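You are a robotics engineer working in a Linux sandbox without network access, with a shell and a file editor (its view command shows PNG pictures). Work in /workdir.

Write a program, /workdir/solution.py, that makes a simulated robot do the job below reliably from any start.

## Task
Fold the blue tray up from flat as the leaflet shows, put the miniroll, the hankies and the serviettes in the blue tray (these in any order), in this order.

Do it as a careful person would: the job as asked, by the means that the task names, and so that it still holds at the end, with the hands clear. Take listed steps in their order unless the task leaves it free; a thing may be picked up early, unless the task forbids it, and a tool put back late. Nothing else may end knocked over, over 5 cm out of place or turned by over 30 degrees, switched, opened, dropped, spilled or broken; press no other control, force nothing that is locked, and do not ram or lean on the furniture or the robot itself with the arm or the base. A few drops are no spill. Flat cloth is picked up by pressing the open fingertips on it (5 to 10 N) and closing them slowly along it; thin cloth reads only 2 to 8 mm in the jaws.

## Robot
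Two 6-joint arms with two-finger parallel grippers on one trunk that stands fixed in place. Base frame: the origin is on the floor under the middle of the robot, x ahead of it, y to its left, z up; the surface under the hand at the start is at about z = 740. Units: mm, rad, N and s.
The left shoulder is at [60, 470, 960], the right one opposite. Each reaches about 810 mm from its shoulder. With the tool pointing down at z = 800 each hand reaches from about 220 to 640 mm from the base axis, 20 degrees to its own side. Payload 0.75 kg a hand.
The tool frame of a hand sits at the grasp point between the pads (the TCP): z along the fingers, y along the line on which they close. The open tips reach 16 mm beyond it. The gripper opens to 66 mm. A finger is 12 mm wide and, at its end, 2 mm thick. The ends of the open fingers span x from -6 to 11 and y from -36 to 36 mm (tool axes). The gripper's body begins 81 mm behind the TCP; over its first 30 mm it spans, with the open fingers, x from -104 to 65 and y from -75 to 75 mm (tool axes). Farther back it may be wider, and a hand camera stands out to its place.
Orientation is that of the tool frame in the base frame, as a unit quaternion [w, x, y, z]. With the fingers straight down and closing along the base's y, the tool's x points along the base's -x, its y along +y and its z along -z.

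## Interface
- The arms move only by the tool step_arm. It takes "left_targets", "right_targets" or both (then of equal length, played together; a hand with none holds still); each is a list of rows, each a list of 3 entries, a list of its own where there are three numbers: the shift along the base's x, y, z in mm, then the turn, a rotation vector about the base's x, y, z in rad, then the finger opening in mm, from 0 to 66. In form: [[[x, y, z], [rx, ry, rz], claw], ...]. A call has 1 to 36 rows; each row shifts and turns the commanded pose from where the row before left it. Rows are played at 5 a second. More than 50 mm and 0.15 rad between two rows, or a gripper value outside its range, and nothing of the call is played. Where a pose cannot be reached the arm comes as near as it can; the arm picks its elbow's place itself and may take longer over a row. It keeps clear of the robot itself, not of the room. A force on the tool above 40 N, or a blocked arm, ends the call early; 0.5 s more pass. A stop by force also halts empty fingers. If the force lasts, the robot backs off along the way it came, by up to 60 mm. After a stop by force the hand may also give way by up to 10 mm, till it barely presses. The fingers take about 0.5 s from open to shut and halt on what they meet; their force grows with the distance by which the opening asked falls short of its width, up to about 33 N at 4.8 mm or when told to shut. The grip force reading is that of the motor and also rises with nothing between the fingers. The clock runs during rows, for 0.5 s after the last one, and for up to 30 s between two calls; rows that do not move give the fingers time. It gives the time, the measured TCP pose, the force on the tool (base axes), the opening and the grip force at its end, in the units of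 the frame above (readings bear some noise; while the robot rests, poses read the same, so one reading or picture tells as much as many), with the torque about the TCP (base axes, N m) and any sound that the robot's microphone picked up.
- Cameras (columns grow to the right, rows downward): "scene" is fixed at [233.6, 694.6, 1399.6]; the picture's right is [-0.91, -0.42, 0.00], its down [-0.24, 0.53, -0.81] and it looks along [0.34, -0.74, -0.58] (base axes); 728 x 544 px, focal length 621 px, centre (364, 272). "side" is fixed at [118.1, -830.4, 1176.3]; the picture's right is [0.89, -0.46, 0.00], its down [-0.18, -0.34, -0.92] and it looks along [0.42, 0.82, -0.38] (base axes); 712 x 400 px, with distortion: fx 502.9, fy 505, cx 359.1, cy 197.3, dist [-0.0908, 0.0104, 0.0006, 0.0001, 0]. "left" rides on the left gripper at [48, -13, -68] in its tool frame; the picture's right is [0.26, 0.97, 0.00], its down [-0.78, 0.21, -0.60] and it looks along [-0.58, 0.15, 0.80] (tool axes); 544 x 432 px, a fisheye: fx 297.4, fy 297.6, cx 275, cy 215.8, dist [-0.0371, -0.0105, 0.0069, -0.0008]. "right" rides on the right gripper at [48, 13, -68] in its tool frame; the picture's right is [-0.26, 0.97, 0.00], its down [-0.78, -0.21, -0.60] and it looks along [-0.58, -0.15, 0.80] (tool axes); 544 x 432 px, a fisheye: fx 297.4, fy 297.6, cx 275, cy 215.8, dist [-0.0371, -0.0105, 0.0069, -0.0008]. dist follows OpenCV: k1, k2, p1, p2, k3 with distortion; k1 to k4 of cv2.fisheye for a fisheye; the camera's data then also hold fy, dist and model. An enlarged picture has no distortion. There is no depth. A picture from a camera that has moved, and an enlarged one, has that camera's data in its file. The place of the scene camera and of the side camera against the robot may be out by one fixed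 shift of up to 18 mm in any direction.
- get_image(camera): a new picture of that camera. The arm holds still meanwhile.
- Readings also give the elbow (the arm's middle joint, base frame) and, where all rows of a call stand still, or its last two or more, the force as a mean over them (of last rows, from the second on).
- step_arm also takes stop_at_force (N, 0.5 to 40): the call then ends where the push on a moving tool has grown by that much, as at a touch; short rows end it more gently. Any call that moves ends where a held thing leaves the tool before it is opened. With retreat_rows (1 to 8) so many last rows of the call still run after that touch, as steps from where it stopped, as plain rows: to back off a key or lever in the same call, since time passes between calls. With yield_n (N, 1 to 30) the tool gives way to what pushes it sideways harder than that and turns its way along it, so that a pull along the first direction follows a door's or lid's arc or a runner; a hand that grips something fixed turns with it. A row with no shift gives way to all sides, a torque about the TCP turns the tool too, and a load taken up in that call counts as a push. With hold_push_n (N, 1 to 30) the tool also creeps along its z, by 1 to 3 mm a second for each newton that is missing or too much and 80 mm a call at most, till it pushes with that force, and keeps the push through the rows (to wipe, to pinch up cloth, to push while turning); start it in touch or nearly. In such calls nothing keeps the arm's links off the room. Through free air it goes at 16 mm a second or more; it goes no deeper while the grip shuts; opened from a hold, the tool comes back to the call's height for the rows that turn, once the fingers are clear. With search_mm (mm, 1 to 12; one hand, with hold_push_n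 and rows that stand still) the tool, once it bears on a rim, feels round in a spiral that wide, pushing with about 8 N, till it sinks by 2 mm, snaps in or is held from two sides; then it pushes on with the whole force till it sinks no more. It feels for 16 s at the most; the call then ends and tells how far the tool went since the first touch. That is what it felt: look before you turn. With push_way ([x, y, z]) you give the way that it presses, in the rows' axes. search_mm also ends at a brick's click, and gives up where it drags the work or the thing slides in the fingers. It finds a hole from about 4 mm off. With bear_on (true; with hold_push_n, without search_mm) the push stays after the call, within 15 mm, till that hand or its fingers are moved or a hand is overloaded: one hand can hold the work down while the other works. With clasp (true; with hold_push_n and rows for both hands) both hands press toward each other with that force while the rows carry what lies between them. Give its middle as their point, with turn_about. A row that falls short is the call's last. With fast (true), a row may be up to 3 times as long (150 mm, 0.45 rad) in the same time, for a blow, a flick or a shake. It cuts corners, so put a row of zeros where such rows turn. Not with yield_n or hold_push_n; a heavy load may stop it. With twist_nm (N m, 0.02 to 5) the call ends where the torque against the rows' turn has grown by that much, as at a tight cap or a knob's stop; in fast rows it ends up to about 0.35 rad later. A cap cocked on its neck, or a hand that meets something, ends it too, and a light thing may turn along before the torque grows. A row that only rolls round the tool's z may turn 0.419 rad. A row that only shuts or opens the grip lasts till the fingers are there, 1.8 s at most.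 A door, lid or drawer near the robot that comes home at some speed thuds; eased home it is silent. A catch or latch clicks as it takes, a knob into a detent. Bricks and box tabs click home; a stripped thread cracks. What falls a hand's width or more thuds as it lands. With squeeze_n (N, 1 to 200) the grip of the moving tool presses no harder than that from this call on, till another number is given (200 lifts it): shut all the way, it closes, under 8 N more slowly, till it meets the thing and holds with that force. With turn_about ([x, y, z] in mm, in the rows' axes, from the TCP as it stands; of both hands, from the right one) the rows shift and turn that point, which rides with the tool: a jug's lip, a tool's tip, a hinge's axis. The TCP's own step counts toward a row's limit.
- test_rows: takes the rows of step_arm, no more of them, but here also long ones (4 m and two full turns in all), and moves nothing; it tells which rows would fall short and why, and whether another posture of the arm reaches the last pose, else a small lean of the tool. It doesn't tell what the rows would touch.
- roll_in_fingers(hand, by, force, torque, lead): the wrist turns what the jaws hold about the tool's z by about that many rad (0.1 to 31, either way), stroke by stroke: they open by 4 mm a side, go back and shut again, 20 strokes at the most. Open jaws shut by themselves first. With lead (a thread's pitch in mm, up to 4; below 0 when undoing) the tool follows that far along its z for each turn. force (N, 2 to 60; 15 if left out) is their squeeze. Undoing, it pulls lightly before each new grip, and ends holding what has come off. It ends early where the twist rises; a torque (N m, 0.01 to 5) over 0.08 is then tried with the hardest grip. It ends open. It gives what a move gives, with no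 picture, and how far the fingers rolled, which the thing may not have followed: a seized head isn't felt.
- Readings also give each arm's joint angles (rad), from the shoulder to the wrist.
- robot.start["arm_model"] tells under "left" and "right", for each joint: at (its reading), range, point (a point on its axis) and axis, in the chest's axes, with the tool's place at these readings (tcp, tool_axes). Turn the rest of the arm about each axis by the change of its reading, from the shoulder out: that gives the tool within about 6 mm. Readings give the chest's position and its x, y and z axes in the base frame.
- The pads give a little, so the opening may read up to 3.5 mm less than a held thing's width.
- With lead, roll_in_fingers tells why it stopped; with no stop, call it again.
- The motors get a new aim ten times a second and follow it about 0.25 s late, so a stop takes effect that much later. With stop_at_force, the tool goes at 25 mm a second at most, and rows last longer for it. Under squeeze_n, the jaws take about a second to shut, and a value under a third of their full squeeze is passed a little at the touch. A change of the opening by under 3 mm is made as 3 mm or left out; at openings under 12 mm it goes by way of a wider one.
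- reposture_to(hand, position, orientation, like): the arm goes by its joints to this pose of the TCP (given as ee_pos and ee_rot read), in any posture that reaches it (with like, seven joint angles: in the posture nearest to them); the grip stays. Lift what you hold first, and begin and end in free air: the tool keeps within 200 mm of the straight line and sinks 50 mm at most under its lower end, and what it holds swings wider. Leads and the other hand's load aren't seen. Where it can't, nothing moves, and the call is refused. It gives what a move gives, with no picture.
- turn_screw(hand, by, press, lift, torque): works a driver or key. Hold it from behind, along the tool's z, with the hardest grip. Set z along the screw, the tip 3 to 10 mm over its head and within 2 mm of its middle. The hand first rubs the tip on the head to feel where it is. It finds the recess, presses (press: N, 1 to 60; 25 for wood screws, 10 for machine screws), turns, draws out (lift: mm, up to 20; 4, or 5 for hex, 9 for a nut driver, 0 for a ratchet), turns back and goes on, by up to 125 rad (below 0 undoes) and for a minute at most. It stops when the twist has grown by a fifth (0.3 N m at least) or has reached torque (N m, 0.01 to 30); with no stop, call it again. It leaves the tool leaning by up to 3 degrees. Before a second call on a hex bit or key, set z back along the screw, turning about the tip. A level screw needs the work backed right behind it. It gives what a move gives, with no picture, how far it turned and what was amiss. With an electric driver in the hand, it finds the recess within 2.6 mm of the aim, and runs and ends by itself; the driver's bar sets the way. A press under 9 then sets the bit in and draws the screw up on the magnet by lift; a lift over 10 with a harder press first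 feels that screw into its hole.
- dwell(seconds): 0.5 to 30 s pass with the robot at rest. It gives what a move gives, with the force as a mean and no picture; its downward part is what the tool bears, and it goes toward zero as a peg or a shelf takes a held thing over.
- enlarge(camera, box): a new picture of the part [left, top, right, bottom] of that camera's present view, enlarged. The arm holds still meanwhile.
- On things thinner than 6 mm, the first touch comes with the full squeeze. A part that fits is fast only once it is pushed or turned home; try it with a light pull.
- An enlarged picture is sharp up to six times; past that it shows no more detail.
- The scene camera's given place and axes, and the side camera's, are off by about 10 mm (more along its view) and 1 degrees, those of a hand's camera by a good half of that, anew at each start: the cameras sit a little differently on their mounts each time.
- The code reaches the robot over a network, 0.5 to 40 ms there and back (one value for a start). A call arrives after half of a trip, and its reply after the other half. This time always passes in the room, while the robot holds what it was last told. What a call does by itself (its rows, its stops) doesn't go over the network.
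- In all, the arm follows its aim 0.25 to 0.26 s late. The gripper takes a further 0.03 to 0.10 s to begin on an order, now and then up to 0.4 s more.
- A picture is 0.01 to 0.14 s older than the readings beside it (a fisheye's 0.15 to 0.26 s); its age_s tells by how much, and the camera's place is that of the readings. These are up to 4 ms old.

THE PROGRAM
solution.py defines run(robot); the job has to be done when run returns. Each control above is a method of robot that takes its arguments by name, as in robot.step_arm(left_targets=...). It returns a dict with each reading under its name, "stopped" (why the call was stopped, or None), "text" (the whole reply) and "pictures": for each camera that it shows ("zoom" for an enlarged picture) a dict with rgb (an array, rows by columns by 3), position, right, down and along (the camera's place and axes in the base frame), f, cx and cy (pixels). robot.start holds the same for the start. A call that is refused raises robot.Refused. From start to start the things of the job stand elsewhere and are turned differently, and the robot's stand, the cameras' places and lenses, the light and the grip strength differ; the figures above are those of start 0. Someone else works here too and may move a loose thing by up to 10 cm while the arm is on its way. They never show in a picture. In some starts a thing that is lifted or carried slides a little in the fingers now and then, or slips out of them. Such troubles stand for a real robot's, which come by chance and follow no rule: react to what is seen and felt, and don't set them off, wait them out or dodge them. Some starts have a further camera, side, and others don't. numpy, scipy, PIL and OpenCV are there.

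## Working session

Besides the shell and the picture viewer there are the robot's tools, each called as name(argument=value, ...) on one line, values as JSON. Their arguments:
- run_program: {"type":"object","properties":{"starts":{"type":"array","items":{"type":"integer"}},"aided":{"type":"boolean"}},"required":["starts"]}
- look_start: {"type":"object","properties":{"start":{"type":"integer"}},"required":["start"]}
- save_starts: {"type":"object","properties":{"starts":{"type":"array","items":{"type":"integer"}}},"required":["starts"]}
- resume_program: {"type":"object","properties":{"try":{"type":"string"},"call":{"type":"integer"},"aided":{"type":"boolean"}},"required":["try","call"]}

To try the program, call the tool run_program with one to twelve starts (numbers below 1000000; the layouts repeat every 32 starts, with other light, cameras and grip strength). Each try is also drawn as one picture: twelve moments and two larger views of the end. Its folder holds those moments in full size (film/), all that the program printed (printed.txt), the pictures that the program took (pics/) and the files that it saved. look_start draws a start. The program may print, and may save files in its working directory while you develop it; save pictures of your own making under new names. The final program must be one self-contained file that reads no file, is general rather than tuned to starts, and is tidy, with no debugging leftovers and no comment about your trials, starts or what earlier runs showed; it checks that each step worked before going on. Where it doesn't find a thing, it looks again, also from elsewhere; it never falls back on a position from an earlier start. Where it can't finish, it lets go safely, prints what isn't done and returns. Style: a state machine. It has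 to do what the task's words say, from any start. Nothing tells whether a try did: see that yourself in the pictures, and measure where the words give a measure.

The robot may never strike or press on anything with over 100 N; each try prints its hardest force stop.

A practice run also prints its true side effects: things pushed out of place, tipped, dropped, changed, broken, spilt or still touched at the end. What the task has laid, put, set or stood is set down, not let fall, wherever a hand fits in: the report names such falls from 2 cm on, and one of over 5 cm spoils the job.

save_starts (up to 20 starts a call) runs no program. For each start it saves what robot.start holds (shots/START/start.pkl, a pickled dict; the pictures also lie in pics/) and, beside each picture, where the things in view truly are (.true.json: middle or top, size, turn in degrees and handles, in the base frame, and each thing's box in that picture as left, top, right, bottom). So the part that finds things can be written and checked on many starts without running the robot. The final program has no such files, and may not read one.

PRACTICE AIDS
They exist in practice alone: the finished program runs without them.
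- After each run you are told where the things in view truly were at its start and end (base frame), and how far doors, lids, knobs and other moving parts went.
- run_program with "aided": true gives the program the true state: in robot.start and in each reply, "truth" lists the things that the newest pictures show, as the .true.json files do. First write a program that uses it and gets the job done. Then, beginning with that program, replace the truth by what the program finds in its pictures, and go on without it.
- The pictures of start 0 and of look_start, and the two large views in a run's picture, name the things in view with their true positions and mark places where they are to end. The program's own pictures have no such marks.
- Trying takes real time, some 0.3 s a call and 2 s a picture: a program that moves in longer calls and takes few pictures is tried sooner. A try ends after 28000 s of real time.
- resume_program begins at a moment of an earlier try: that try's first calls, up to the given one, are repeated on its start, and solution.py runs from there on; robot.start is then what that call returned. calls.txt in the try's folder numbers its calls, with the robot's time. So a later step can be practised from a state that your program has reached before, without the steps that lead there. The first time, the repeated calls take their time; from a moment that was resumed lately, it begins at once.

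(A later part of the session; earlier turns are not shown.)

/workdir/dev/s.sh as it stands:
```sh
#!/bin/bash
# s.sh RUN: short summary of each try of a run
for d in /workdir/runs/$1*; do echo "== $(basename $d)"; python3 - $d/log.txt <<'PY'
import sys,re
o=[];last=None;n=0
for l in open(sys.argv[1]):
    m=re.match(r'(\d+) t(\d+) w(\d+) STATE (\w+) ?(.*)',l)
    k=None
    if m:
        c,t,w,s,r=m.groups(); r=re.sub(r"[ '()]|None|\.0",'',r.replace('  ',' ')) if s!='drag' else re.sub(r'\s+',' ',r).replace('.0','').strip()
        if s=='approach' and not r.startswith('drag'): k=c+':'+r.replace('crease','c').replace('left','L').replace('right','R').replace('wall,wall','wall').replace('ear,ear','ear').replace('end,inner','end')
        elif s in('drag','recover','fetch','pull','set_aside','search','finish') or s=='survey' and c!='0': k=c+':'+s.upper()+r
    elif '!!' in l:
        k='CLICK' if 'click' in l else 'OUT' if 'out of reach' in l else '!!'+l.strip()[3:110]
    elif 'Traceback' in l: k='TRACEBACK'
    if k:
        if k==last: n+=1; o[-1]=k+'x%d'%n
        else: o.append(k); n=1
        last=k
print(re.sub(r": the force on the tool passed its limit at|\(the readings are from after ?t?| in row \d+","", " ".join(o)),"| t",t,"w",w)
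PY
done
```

run_program(starts=[58,59,60,61,98,70], aided=true)

```text
start 58: the program ran to its end; ended at 611 s after 417 calls; force stops 1, the hardest at 40 N; side effects: none; picture: runs/073_start58/film.png
truly, at the start (base frame, mm): blue tray middle [401.0, -53.0, 741.0], turned 67.0 degrees; miniroll middle [616.0, 286.0, 789.0], turned 150.0 degrees; blue tray inside top [397.0, -51.0, 743.0], turned 67.0 degrees; hankies middle [453.0, -333.0, 753.0], turned 62.0 degrees; serviettes middle [500.0, -490.0, 758.0], turned 86.0 degrees; blue tray left inner wall middle [320.0, -246.0, 741.0], turned to 0.0 degrees (shut 90.0, open 0.0); blue tray left wall top middle [333.0, -214.0, 741.0], turned to 0.0 degrees (shut 90.0, open 0.0); blue tray left front ear middle [438.0, -215.0, 741.0], turned to 0.0 degrees (shut 90.0, open 0.0); blue tray left outer wall middle [347.0, -182.0, 741.0], turned to 0.0 degrees (shut 90.0, open 0.0); blue tray back wall middle [310.0, -15.0, 741.0], turned to 0.0 degrees (shut 90.0, open 0.0); blue tray right back ear middle [364.0, 109.0, 741.0], turned to 0.0 degrees (shut 90.0, open 0.0); blue tray left back ear middle [260.0, -140.0, 741.0], turned to 0.0 degrees (shut 90.0, open 0.0); blue tray right outer wall middle [455.0, 76.0, 741.0], turned to 0.0 degrees (shut 90.0, open 0.0); blue tray front wall middle [491.0, -91.0, 741.0], turned to 0.0 degrees (shut 90.0, open 0.0); blue tray right wall top middle [469.0, 108.0, 741.0], turned to 0.0 degrees (shut 90.0, open 0.0); blue tray right inner wall middle [482.0, 140.0, 741.0], turned to 0.0 degrees (shut 90.0, open 0.0)
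truly, at the end (base frame, mm): blue tray middle [379.0, -10.0, 741.0], turned 91.0 degrees; miniroll middle [380.0, 56.0, 792.0], turned 117.0 degrees; blue tray inside top [375.0, -10.0, 743.0], turned 91.0 degrees; hankies middle [380.0, -66.0, 756.0], turned 1.0 degrees; serviettes middle [378.0, -4.0, 761.0], turned 2.0 degrees; blue tray right wall top middle [378.0, 96.0, 805.0], turned to 84.4 degrees (shut 90.0, open 0.0); blue tray left wall top middle [381.0, -115.0, 805.0], turned to 85.0 degrees (shut 90.0, open 0.0); blue tray right back ear middle [341.0, 95.0, 772.0], turned to 89.6 degrees (shut 90.0, open 0.0); blue tray left back ear middle [344.0, -115.0, 772.0], turned to 89.6 degrees (shut 90.0, open 0.0); blue tray right outer wall middle [378.0, 99.0, 773.0], turned to 89.6 degrees (shut 90.0, open 0.0); blue tray left outer wall middle [381.0, -118.0, 773.0], turned to 89.6 degrees (shut 90.0, open 0.0); blue tray right inner wall middle [378.0, 92.0, 774.0], turned to 94.9 degrees (shut 90.0, open 0.0); blue tray left inner wall middle [381.0, -111.0, 774.0], turned to 94.4 degrees (shut 90.0, open 0.0); blue tray right front ear middle [415.0, 96.0, 772.0], turned to 89.6 degrees (shut 90.0, open 0.0); blue tray left front ear middle [418.0, -114.0, 772.0], turned to 89.6 degrees (shut 90.0, open 0.0); blue tray back wall middle [312.0, -10.0, 773.0], turned to 89.4 degrees (shut 90.0, open 0.0)
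truly, parts that move: blue tray left inner wall turns from 90 (shut) to 0 (open) degrees: 0 at the start, 0 to 109.6 on the way, 94.4 at the end; blue tray left wall top turns from 90 (shut) to 0 (open) degrees: 0 at the start, -0.6 to 98.9 on the way, 85 at the end; blue tray left front ear turns from 90 (shut) to 0 (open) degrees: 0 at the start, -19 to 159.3 on the way, 89.6 at the end; blue tray left outer wall turns from 90 (shut) to 0 (open) degrees: 0 at the start, -0.1 to 90.5 on the way, 89.6 at the end; blue tray back wall turns from 90 (shut) to 0 (open) degrees: 0 at the start, 0 to 148.7 on the way, 89.4 at the end; blue tray right back ear turns from 90 (shut) to 0 (open) degrees: 0 at the start, -35.1 to 154 on the way, 89.6 at the end; blue tray left back ear turns from 90 (shut) to 0 (open) degrees: 0 at the start, -35.1 to 156.8 on the way, 89.6 at the end; blue tray right outer wall turns from 90 (shut) to 0 (open) degrees: 0 at the start, -0.2 to 90.5 on the way, 89.6 at the end
The tray is folded; the miniroll, the hankies and the serviettes are in it.
t 611.1 calls 417 pics 133 {"creasing ('wall', 1)": 2, 'sliding the tray': 2, "creasing ('wall', -1)": 2, 'picking up the serviettes': 2}

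start 59: the program ran to its end; ended at 558 s after 379 calls; force stops 0; side effects: none; picture: runs/073_start59/film.png
truly, at the start (base frame, mm): blue tray middle [447.0, -69.0, 741.0], turned -68.0 degrees; miniroll middle [528.0, 257.0, 789.0], turned 176.0 degrees; blue tray inside top [451.0, -68.0, 743.0], turned -68.0 degrees; hankies middle [622.0, -450.0, 753.0], turned -72.0 degrees; serviettes middle [409.0, -406.0, 758.0], turned 74.0 degrees; blue tray right inner wall middle [526.0, -263.0, 741.0], turned to 0.0 degrees (shut 90.0, open 0.0); blue tray right front ear middle [409.0, -230.0, 741.0], turned to 0.0 degrees (shut 90.0, open 0.0); blue tray right wall top middle [513.0, -231.0, 741.0], turned to 0.0 degrees (shut 90.0, open 0.0); blue tray left outer wall middle [395.0, 61.0, 741.0], turned to 0.0 degrees (shut 90.0, open 0.0); blue tray left wall top middle [381.0, 93.0, 741.0], turned to 0.0 degrees (shut 90.0, open 0.0); blue tray left front ear middle [307.0, 19.0, 741.0], turned to 0.0 degrees (shut 90.0, open 0.0); blue tray left inner wall middle [369.0, 125.0, 741.0], turned to 0.0 degrees (shut 90.0, open 0.0); blue tray right outer wall middle [500.0, -199.0, 741.0], turned to 0.0 degrees (shut 90.0, open 0.0); blue tray left back ear middle [486.0, 92.0, 741.0], turned to 0.0 degrees (shut 90.0, open 0.0); blue tray front wall middle [356.0, -106.0, 741.0], turned to 0.0 degrees (shut 90.0, open 0.0); blue tray right back ear middle [588.0, -157.0, 741.0], turned to 0.0 degrees (shut 90.0, open 0.0)
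truly, at the end (base frame, mm): blue tray middle [396.0, -28.0, 741.0], turned -92.0 degrees; miniroll middle [399.0, 35.0, 792.0], turned 149.0 degrees; blue tray inside top [400.0, -28.0, 743.0], turned -92.0 degrees; hankies middle [394.0, -22.0, 756.0], turned -3.0 degrees; serviettes middle [389.0, -94.0, 761.0], turned 2.0 degrees; blue tray right wall top middle [391.0, -133.0, 805.0], turned to 85.4 degrees (shut 90.0, open 0.0); blue tray left wall top middle [401.0, 77.0, 805.0], turned to 84.4 degrees (shut 90.0, open 0.0); blue tray right front ear middle [355.0, -132.0, 772.0], turned to 89.6 degrees (shut 90.0, open 0.0); blue tray left front ear middle [364.0, 78.0, 772.0], turned to 89.6 degrees (shut 90.0, open 0.0); blue tray right outer wall middle [391.0, -137.0, 773.0], turned to 89.6 degrees (shut 90.0, open 0.0); blue tray left outer wall middle [401.0, 80.0, 773.0], turned to 89.6 degrees (shut 90.0, open 0.0); blue tray right inner wall middle [392.0, -130.0, 774.0], turned to 93.9 degrees (shut 90.0, open 0.0); blue tray left inner wall middle [400.0, 73.0, 774.0], turned to 94.9 degrees (shut 90.0, open 0.0); blue tray right back ear middle [428.0, -135.0, 772.0], turned to 89.6 degrees (shut 90.0, open 0.0); blue tray left back ear middle [437.0, 75.0, 772.0], turned to 89.6 degrees (shut 90.0, open 0.0); blue tray front wall middle [329.0, -25.0, 773.0], turned to 89.3 degrees (shut 90.0, open 0.0)
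truly, parts that move: blue tray right inner wall turns from 90 (shut) to 0 (open) degrees: 0 at the start, 0 to 110.1 on the way, 93.9 at the end; blue tray right front ear turns from 90 (shut) to 0 (open) degrees: 0 at the start, -34.1 to 152.8 on the way, 89.6 at the end; blue tray right wall top turns from 90 (shut) to 0 (open) degrees: 0 at the start, -1.2 to 99.6 on the way, 85.4 at the end; blue tray left outer wall turns from 90 (shut) to 0 (open) degrees: 0 at the start, -0.1 to 90.5 on the way, 89.6 at the end; blue tray left wall top turns from 90 (shut) to 0 (open) degrees: 0 at the start, -0.7 to 98.3 on the way, 84.4 at the end; blue tray left front ear turns from 90 (shut) to 0 (open) degrees: 0 at the start, -34.1 to 159.3 on the way, 89.6 at the end; blue tray left inner wall turns from 90 (shut) to 0 (open) degrees: 0 at the start, 0 to 109.9 on the way, 94.9 at the end; blue tray right outer wall turns from 90 (shut) to 0 (open) degrees: 0 at the start, -0.1 to 90.5 on the way, 89.6 at the end
The tray is folded; the miniroll, the hankies and the serviettes are in it.
t 558.0 calls 379 pics 122 {'sliding the tray': 2}

start 60: the program ran to its end; ended at 573 s after 394 calls; force stops 0; side effects: none; picture: runs/073_start60/film.png
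truly, at the start (base frame, mm): blue tray middle [498.0, 6.0, 741.0], turned -87.0 degrees; miniroll middle [561.0, 322.0, 789.0], turned 90.0 degrees; blue tray inside top [502.0, 7.0, 743.0], turned -87.0 degrees; hankies middle [658.0, -442.0, 753.0], turned 123.0 degrees; serviettes middle [485.0, -295.0, 758.0], turned 16.0 degrees; blue tray left front ear middle [394.0, 136.0, 741.0], turned to 0.0 degrees (shut 90.0, open 0.0); blue tray front wall middle [400.0, 1.0, 741.0], turned to 0.0 degrees (shut 90.0, open 0.0); blue tray left outer wall middle [490.0, 146.0, 741.0], turned to 0.0 degrees (shut 90.0, open 0.0); blue tray right front ear middle [409.0, -134.0, 741.0], turned to 0.0 degrees (shut 90.0, open 0.0); blue tray left wall top middle [488.0, 181.0, 741.0], turned to 0.0 degrees (shut 90.0, open 0.0); blue tray left inner wall middle [487.0, 215.0, 741.0], turned to 0.0 degrees (shut 90.0, open 0.0); blue tray right wall top middle [508.0, -168.0, 741.0], turned to 0.0 degrees (shut 90.0, open 0.0); blue tray right outer wall middle [506.0, -134.0, 741.0], turned to 0.0 degrees (shut 90.0, open 0.0); blue tray right inner wall middle [510.0, -203.0, 741.0], turned to 0.0 degrees (shut 90.0, open 0.0); blue tray left back ear middle [587.0, 146.0, 741.0], turned to 0.0 degrees (shut 90.0, open 0.0); blue tray back wall middle [596.0, 12.0, 741.0], turned to 0.0 degrees (shut 90.0, open 0.0)
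truly, at the end (base frame, mm): blue tray middle [376.0, 2.0, 741.0], turned -87.0 degrees; miniroll middle [373.0, 66.0, 792.0], turned 54.0 degrees; blue tray inside top [380.0, 2.0, 743.0], turned -87.0 degrees; hankies middle [377.0, 7.0, 756.0], turned -178.0 degrees; serviettes middle [382.0, -64.0, 761.0], turned 5.0 degrees; blue tray right wall top middle [381.0, -103.0, 805.0], turned to 82.6 degrees (shut 90.0, open 0.0); blue tray left wall top middle [372.0, 107.0, 805.0], turned to 83.4 degrees (shut 90.0, open 0.0); blue tray left front ear middle [335.0, 106.0, 772.0], turned to 89.6 degrees (shut 90.0, open 0.0); blue tray right front ear middle [344.0, -104.0, 772.0], turned to 89.6 degrees (shut 90.0, open 0.0); blue tray left outer wall middle [371.0, 111.0, 773.0], turned to 89.6 degrees (shut 90.0, open 0.0); blue tray right outer wall middle [381.0, -106.0, 773.0], turned to 89.6 degrees (shut 90.0, open 0.0); blue tray left inner wall middle [372.0, 103.0, 774.0], turned to 95.9 degrees (shut 90.0, open 0.0); blue tray right inner wall middle [381.0, -99.0, 774.0], turned to 96.7 degrees (shut 90.0, open 0.0); blue tray left back ear middle [408.0, 109.0, 772.0], turned to 89.6 degrees (shut 90.0, open 0.0); blue tray right back ear middle [418.0, -101.0, 772.0], turned to 89.6 degrees (shut 90.0, open 0.0); blue tray front wall middle [309.0, -1.0, 773.0], turned to 89.3 degrees (shut 90.0, open 0.0)
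truly, parts that move: blue tray left front ear turns from 90 (shut) to 0 (open) degrees: 0 at the start, -29.2 to 156.2 on the way, 89.6 at the end; blue tray front wall turns from 90 (shut) to 0 (open) degrees: 0 at the start, 0 to 147.4 on the way, 89.3 at the end; blue tray left outer wall turns from 90 (shut) to 0 (open) degrees: 0 at the start, -0.1 to 90.4 on the way, 89.6 at the end; blue tray right front ear turns from 90 (shut) to 0 (open) degrees: 0 at the start, -29.2 to 155.6 on the way, 89.6 at the end; blue tray left wall top turns from 90 (shut) to 0 (open) degrees: 0 at the start, -0.6 to 98.5 on the way, 83.4 at the end; blue tray left inner wall turns from 90 (shut) to 0 (open) degrees: 0 at the start, 0 to 109.6 on the way, 95.9 at the end; blue tray right wall top turns from 90 (shut) to 0 (open) degrees: 0 at the start, -0.5 to 98.4 on the way, 82.6 at the end; blue tray right outer wall turns from 90 (shut) to 0 (open) degrees: 0 at the start, -0.1 to 90.5 on the way, 89.6 at the end
The tray is folded; the miniroll, the hankies and the serviettes are in it.
t 572.7 calls 394 pics 125 {'sliding the tray': 2, "creasing ('wall', 1)": 2}

start 61: the program ran to its end; ended at 576 s after 386 calls; force stops 0; side effects: none; picture: runs/073_start61/film.png
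truly, at the start (base frame, mm): blue tray middle [403.0, -12.0, 741.0], turned -116.0 degrees; miniroll middle [289.0, 273.0, 789.0], turned -138.0 degrees; blue tray inside top [407.0, -14.0, 743.0], turned -116.0 degrees; hankies middle [497.0, -334.0, 753.0], turned 130.0 degrees; serviettes middle [335.0, -417.0, 758.0], turned 5.0 degrees; blue tray front wall middle [315.0, 31.0, 741.0], turned to 0.0 degrees (shut 90.0, open 0.0); blue tray left front ear middle [375.0, 151.0, 741.0], turned to 0.0 degrees (shut 90.0, open 0.0); blue tray left outer wall middle [464.0, 114.0, 741.0], turned to 0.0 degrees (shut 90.0, open 0.0); blue tray left wall top middle [479.0, 145.0, 741.0], turned to 0.0 degrees (shut 90.0, open 0.0); blue tray right front ear middle [257.0, -91.0, 741.0], turned to 0.0 degrees (shut 90.0, open 0.0); blue tray back wall middle [491.0, -55.0, 741.0], turned to 0.0 degrees (shut 90.0, open 0.0); blue tray left inner wall middle [494.0, 176.0, 741.0], turned to 0.0 degrees (shut 90.0, open 0.0); blue tray right outer wall middle [342.0, -138.0, 741.0], turned to 0.0 degrees (shut 90.0, open 0.0); blue tray right back ear middle [431.0, -176.0, 741.0], turned to 0.0 degrees (shut 90.0, open 0.0); blue tray left back ear middle [549.0, 67.0, 741.0], turned to 0.0 degrees (shut 90.0, open 0.0); blue tray right inner wall middle [312.0, -200.0, 741.0], turned to 0.0 degrees (shut 90.0, open 0.0)
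truly, at the end (base frame, mm): blue tray middle [409.0, -12.0, 741.0], turned -93.0 degrees; miniroll middle [413.0, 50.0, 792.0], turned -146.0 degrees; blue tray inside top [413.0, -12.0, 743.0], turned -93.0 degrees; hankies middle [409.0, -9.0, 756.0], turned 178.0 degrees; serviettes middle [406.0, -84.0, 761.0], turned 0.0 degrees; blue tray left wall top middle [414.0, 93.0, 805.0], turned to 81.2 degrees (shut 90.0, open 0.0); blue tray right wall top middle [405.0, -117.0, 805.0], turned to 83.8 degrees (shut 90.0, open 0.0); blue tray left front ear middle [377.0, 94.0, 772.0], turned to 89.6 degrees (shut 90.0, open 0.0); blue tray right front ear middle [368.0, -116.0, 772.0], turned to 89.6 degrees (shut 90.0, open 0.0); blue tray left outer wall middle [414.0, 96.0, 773.0], turned to 89.6 degrees (shut 90.0, open 0.0); blue tray right outer wall middle [405.0, -121.0, 773.0], turned to 89.6 degrees (shut 90.0, open 0.0); blue tray left inner wall middle [414.0, 89.0, 775.0], turned to 98.1 degrees (shut 90.0, open 0.0); blue tray right inner wall middle [405.0, -114.0, 774.0], turned to 95.5 degrees (shut 90.0, open 0.0); blue tray left back ear middle [451.0, 91.0, 772.0], turned to 89.6 degrees (shut 90.0, open 0.0); blue tray right back ear middle [442.0, -119.0, 772.0], turned to 89.6 degrees (shut 90.0, open 0.0); blue tray front wall middle [342.0, -9.0, 773.0], turned to 89.4 degrees (shut 90.0, open 0.0)
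truly, parts that move: blue tray front wall turns from 90 (shut) to 0 (open) degrees: 0 at the start, 0 to 146.2 on the way, 89.4 at the end; blue tray left front ear turns from 90 (shut) to 0 (open) degrees: 0 at the start, -27.3 to 156.9 on the way, 89.6 at the end; blue tray left outer wall turns from 90 (shut) to 0 (open) degrees: 0 at the start, -0.2 to 90.5 on the way, 89.6 at the end; blue tray left wall top turns from 90 (shut) to 0 (open) degrees: 0 at the start, -0.8 to 98.6 on the way, 81.2 at the end; blue tray right front ear turns from 90 (shut) to 0 (open) degrees: 0 at the start, -27.3 to 159.5 on the way, 89.6 at the end; blue tray back wall turns from 90 (shut) to 0 (open) degrees: 0 at the start, 0 to 144.1 on the way, 89.4 at the end; blue tray left inner wall turns from 90 (shut) to 0 (open) degrees: 0 at the start, 0 to 111.9 on the way, 98.1 at the end; blue tray right outer wall turns from 90 (shut) to 0 (open) degrees: 0 at the start, -0.1 to 90.5 on the way, 89.6 at the end
The tray is folded; the miniroll, the hankies and the serviettes are in it.
t 576.0 calls 386 pics 125 {'sliding the tray': 2}

start 98: the program ran to its end; ended at 571 s after 379 calls; force stops 0; side effects: none; picture: runs/073_start98/film.png
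truly, at the start (base frame, mm): blue tray middle [342.0, -108.0, 741.0], turned 66.0 degrees; miniroll middle [553.0, 250.0, 789.0], turned 90.0 degrees; blue tray inside top [338.0, -106.0, 743.0], turned 66.0 degrees; hankies middle [501.0, -447.0, 753.0], turned -148.0 degrees; serviettes middle [542.0, -313.0, 758.0], turned -8.0 degrees; blue tray right back ear middle [309.0, 55.0, 741.0], turned to 0.0 degrees (shut 90.0, open 0.0); blue tray right outer wall middle [400.0, 20.0, 741.0], turned to 0.0 degrees (shut 90.0, open 0.0); blue tray right wall top middle [414.0, 51.0, 741.0], turned to 0.0 degrees (shut 90.0, open 0.0); blue tray right inner wall middle [428.0, 83.0, 741.0], turned to 0.0 degrees (shut 90.0, open 0.0); blue tray left front ear middle [375.0, -271.0, 741.0], turned to 0.0 degrees (shut 90.0, open 0.0); blue tray left wall top middle [270.0, -267.0, 741.0], turned to 0.0 degrees (shut 90.0, open 0.0); blue tray left outer wall middle [284.0, -236.0, 741.0], turned to 0.0 degrees (shut 90.0, open 0.0); blue tray back wall middle [252.0, -68.0, 741.0], turned to 0.0 degrees (shut 90.0, open 0.0); blue tray left inner wall middle [256.0, -299.0, 741.0], turned to 0.0 degrees (shut 90.0, open 0.0); blue tray right front ear middle [486.0, -25.0, 741.0], turned to 0.0 degrees (shut 90.0, open 0.0); blue tray front wall middle [431.0, -148.0, 741.0], turned to 0.0 degrees (shut 90.0, open 0.0)
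truly, at the end (base frame, mm): blue tray middle [401.0, -28.0, 741.0], turned 87.0 degrees; miniroll middle [404.0, 35.0, 792.0], turned 63.0 degrees; blue tray inside top [397.0, -28.0, 743.0], turned 87.0 degrees; hankies middle [399.0, -88.0, 756.0], turned -178.0 degrees; serviettes middle [397.0, -25.0, 761.0], turned -2.0 degrees; blue tray right wall top middle [406.0, 77.0, 805.0], turned to 84.0 degrees (shut 90.0, open 0.0); blue tray left wall top middle [395.0, -133.0, 805.0], turned to 83.8 degrees (shut 90.0, open 0.0); blue tray right back ear middle [370.0, 79.0, 772.0], turned to 89.6 degrees (shut 90.0, open 0.0); blue tray left back ear middle [358.0, -131.0, 772.0], turned to 89.6 degrees (shut 90.0, open 0.0); blue tray right outer wall middle [407.0, 80.0, 773.0], turned to 89.6 degrees (shut 90.0, open 0.0); blue tray left outer wall middle [395.0, -136.0, 773.0], turned to 89.6 degrees (shut 90.0, open 0.0); blue tray right inner wall middle [406.0, 73.0, 774.0], turned to 95.3 degrees (shut 90.0, open 0.0); blue tray left inner wall middle [395.0, -129.0, 774.0], turned to 95.5 degrees (shut 90.0, open 0.0); blue tray right front ear middle [443.0, 75.0, 772.0], turned to 89.6 degrees (shut 90.0, open 0.0); blue tray left front ear middle [432.0, -135.0, 772.0], turned to 89.6 degrees (shut 90.0, open 0.0); blue tray back wall middle [334.0, -24.0, 773.0], turned to 89.3 degrees (shut 90.0, open 0.0)
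truly, parts that move: blue tray right back ear turns from 90 (shut) to 0 (open) degrees: 0 at the start, -37.2 to 155.1 on the way, 89.6 at the end; blue tray right outer wall turns from 90 (shut) to 0 (open) degrees: 0 at the start, -0.2 to 90.5 on the way, 89.6 at the end; blue tray right wall top turns from 90 (shut) to 0 (open) degrees: 0 at the start, -0.1 to 98.2 on the way, 84 at the end; blue tray right inner wall turns from 90 (shut) to 0 (open) degrees: 0 at the start, 0 to 111 on the way, 95.3 at the end; blue tray left front ear turns from 90 (shut) to 0 (open) degrees: 0 at the start, -17.9 to 156.7 on the way, 89.6 at the end; blue tray left wall top turns from 90 (shut) to 0 (open) degrees: 0 at the start, -0.8 to 99.7 on the way, 83.8 at the end; blue tray left outer wall turns from 90 (shut) to 0 (open) degrees: 0 at the start, -0.1 to 90.4 on the way, 89.6 at the end; blue tray back wall turns from 90 (shut) to 0 (open) degrees: 0 at the start, 0 to 149.2 on the way, 89.3 at the end
The tray is folded; the miniroll, the hankies and the serviettes are in it.
t 571.1 calls 379 pics 122 {'sliding the tray': 2}

start 70: the program ran to its end; ended at 643 s after 432 calls; force stops 0; side effects: none; picture: runs/073_start70/film.png
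truly, at the start (base frame, mm): blue tray middle [485.0, -38.0, 741.0], turned -90.0 degrees; miniroll middle [596.0, 360.0, 789.0], turned -131.0 degrees; blue tray inside top [489.0, -38.0, 743.0], turned -90.0 degrees; hankies middle [660.0, -331.0, 753.0], turned -42.0 degrees; serviettes middle [491.0, -374.0, 758.0], turned -143.0 degrees; blue tray left front ear middle [389.0, 96.0, 741.0], turned to 0.0 degrees (shut 90.0, open 0.0); blue tray left outer wall middle [485.0, 102.0, 741.0], turned to 0.0 degrees (shut 90.0, open 0.0); blue tray left wall top middle [486.0, 136.0, 741.0], turned to 0.0 degrees (shut 90.0, open 0.0); blue tray front wall middle [387.0, -38.0, 741.0], turned to 0.0 degrees (shut 90.0, open 0.0); blue tray left inner wall middle [486.0, 171.0, 741.0], turned to 0.0 degrees (shut 90.0, open 0.0); blue tray right front ear middle [388.0, -173.0, 741.0], turned to 0.0 degrees (shut 90.0, open 0.0); blue tray left back ear middle [582.0, 96.0, 741.0], turned to 0.0 degrees (shut 90.0, open 0.0); blue tray right outer wall middle [485.0, -178.0, 741.0], turned to 0.0 degrees (shut 90.0, open 0.0); blue tray right wall top middle [485.0, -213.0, 741.0], turned to 0.0 degrees (shut 90.0, open 0.0); blue tray right inner wall middle [485.0, -248.0, 741.0], turned to 0.0 degrees (shut 90.0, open 0.0); blue tray back wall middle [584.0, -39.0, 741.0], turned to 0.0 degrees (shut 90.0, open 0.0)
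truly, at the end (base frame, mm): blue tray middle [456.0, -57.0, 741.0], turned -91.0 degrees; miniroll middle [457.0, 8.0, 792.0], turned -173.0 degrees; blue tray inside top [460.0, -57.0, 743.0], turned -91.0 degrees; hankies middle [457.0, -54.0, 756.0], turned -1.0 degrees; serviettes middle [459.0, -125.0, 761.0], turned -175.0 degrees; blue tray left wall top middle [459.0, 48.0, 805.0], turned to 82.4 degrees (shut 90.0, open 0.0); blue tray right wall top middle [454.0, -162.0, 805.0], turned to 84.3 degrees (shut 90.0, open 0.0); blue tray left front ear middle [422.0, 49.0, 772.0], turned to 89.6 degrees (shut 90.0, open 0.0); blue tray left outer wall middle [459.0, 52.0, 773.0], turned to 89.6 degrees (shut 90.0, open 0.0); blue tray right front ear middle [417.0, -161.0, 772.0], turned to 89.6 degrees (shut 90.0, open 0.0); blue tray left inner wall middle [458.0, 45.0, 774.0], turned to 96.9 degrees (shut 90.0, open 0.0); blue tray right outer wall middle [454.0, -165.0, 773.0], turned to 89.6 degrees (shut 90.0, open 0.0); blue tray right inner wall middle [454.0, -158.0, 774.0], turned to 95.0 degrees (shut 90.0, open 0.0); blue tray left back ear middle [495.0, 48.0, 772.0], turned to 89.6 degrees (shut 90.0, open 0.0); blue tray right back ear middle [491.0, -163.0, 772.0], turned to 89.6 degrees (shut 90.0, open 0.0); blue tray front wall middle [390.0, -55.0, 773.0], turned to 89.4 degrees (shut 90.0, open 0.0)
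truly, parts that move: blue tray left front ear turns from 90 (shut) to 0 (open) degrees: 0 at the start, -61.4 to 152 on the way, 89.6 at the end; blue tray left outer wall turns from 90 (shut) to 0 (open) degrees: 0 at the start, -0.1 to 90.5 on the way, 89.6 at the end; blue tray left wall top turns from 90 (shut) to 0 (open) degrees: 0 at the start, -0.7 to 98.9 on the way, 82.4 at the end; blue tray front wall turns from 90 (shut) to 0 (open) degrees: 0 at the start, 0 to 155.9 on the way, 89.4 at the end; blue tray left inner wall turns from 90 (shut) to 0 (open) degrees: 0 at the start, 0 to 109.6 on the way, 96.9 at the end; blue tray right front ear turns from 90 (shut) to 0 (open) degrees: 0 at the start, -61.4 to 157.8 on the way, 89.6 at the end; blue tray left back ear turns from 90 (shut) to 0 (open) degrees: 0 at the start, -71.3 to 159 on the way, 89.6 at the end; blue tray right outer wall turns from 90 (shut) to 0 (open) degrees: 0 at the start, -0.1 to 90.4 on the way, 89.6 at the end
The tray is folded; the miniroll, the hankies and the serviettes are in it.
t 642.7 calls 432 pics 146 {'sliding the tray': 5, "raising ('wall', 1)": 2}
```

```bash
cd /workdir && cat dev/b.sh && dev/s.sh 073 | head -80
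```

```text
#!/bin/bash
# b.sh final | b.sh [STOP_AT lambda] [checkpoint file]
cd /workdir; cat src/*.py > solution.py
if [ "$1" != final ]; then
  cat dev/wrap.py >> solution.py
  [ -n "$1" ] && echo "STOP_AT = lambda job, name, spy: $1" >> solution.py
  [ -n "$2" ] && echo "RESUME = '$(cat $2)'" >> solution.py
  [ -n "$3" ] && echo "PATCH = '''$3'''" >> solution.py
fi
python3 -c "import ast;ast.parse(open('solution.py').read())" && wc -l solution.py
== 073_start58
25:c,wall,1,R 49:c,wall,1,R 65:c,inner,-1,R 89:DRAG[390 0 -5] 94:c,wall,-1,R !!stopped (right hand) 40 N  108:RECOVER 114:c,wall,-1,R 137:c,inner,1,L 161:wall,-1,L 180:wall,1,R 199:ear,-1,-1,R 217:ear,1,-1,R 229:ear,-1,1,L 254:DRAG[370 -10 0] 259:ear,1,1,L 276:end,1,L CLICK 308:end,-1,R CLICK 346:FETCHhankies 368:FETCHserviettes 371:FETCHserviettes 392:FETCHminiroll 413:FINISH | t 605 w 1283
== 073_start59
25:c,inner,-1,R 55:DRAG[380 -20 10] 60:c,wall,-1,R 84:c,wall,1,L 108:c,inner,1,L 126:wall,1,L 145:wall,-1,R 164:ear,-1,-1,R 182:ear,1,-1,R 194:ear,1,1,L 219:DRAG[390 -20 -5] 224:ear,-1,1,L 241:end,1,L CLICK 273:end,-1,R CLICK 311:FETCHserviettes 333:FETCHhankies 354:FETCHminiroll 375:FINISH | t 552 w 1111
== 073_start60
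31:DRAG[390 20 -15] 36:c,wall,-1,L 59:c,inner,1,L 77:c,wall,1,R 102:c,wall,1,R 119:c,inner,-1,R 137:wall,1,R 156:wall,-1,L 175:ear,-1,1,L 193:ear,1,1,L 205:ear,1,-1,R 230:DRAG[ 360 10 5] 235:ear,-1,-1,R 252:end,-1,R CLICK 284:end,1,L CLICK 327:FETCHserviettes 348:FETCHhankies 369:FETCHminiroll 390:FINISH | t 566 w 1209
== 073_start61
25:c,wall,1,R 49:c,inner,-1,R 68:c,inner,1,L 100:DRAG[390 0 -5] 105:c,wall,-1,R 127:wall,1,R 146:wall,-1,L 165:ear,-1,1,L 183:ear,1,-1,R 208:DRAG[390 -10 0] 213:ear,-1,-1,R 230:ear,1,1,L 248:end,1,L CLICK 280:end,-1,R CLICK 318:FETCHserviettes 340:FETCHhankies 361:FETCHminiroll 382:FINISH | t 569 w 1135
== 073_start70
25:c,inner,-1,R 55:DRAG[ 450 70 10] 60:c,wall,1,L 84:c,inner,1,L 110:DRAG[470 110 -25] 115:c,wall,-1,L 145:DRAG[450 -20 -15] 150:wall,-1,L 168:wall,1,R 187:wall,1,R 200:ear,1,-1,R 218:ear,-1,1,L 243:DRAG[ 440 60 0] 248:ear,-1,-1,R 265:ear,1,1,L 283:end,1,L CLICK 322:DRAG[450 -50 0] 327:end,-1,R CLICK 364:FETCHserviettes 386:FETCHhankies 407:FETCHminiroll 428:FINISH | t 637 w 1357
== 073_start98
25:c,wall,1,R 55:DRAG[390 -20 10] 60:c,wall,-1,R 83:c,inner,-1,R 101:c,inner,1,L 125:wall,1,L 144:wall,-1,R 163:ear,-1,-1,R 181:ear,1,-1,R 193:ear,1,1,L 218:DRAG[390 -20 -5] 223:ear,-1,1,L 240:end,1,L CLICK 272:end,-1,R CLICK 311:FETCHhankies 333:FETCHserviettes 354:FETCHminiroll 375:FINISH | t 565 w 1199
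```

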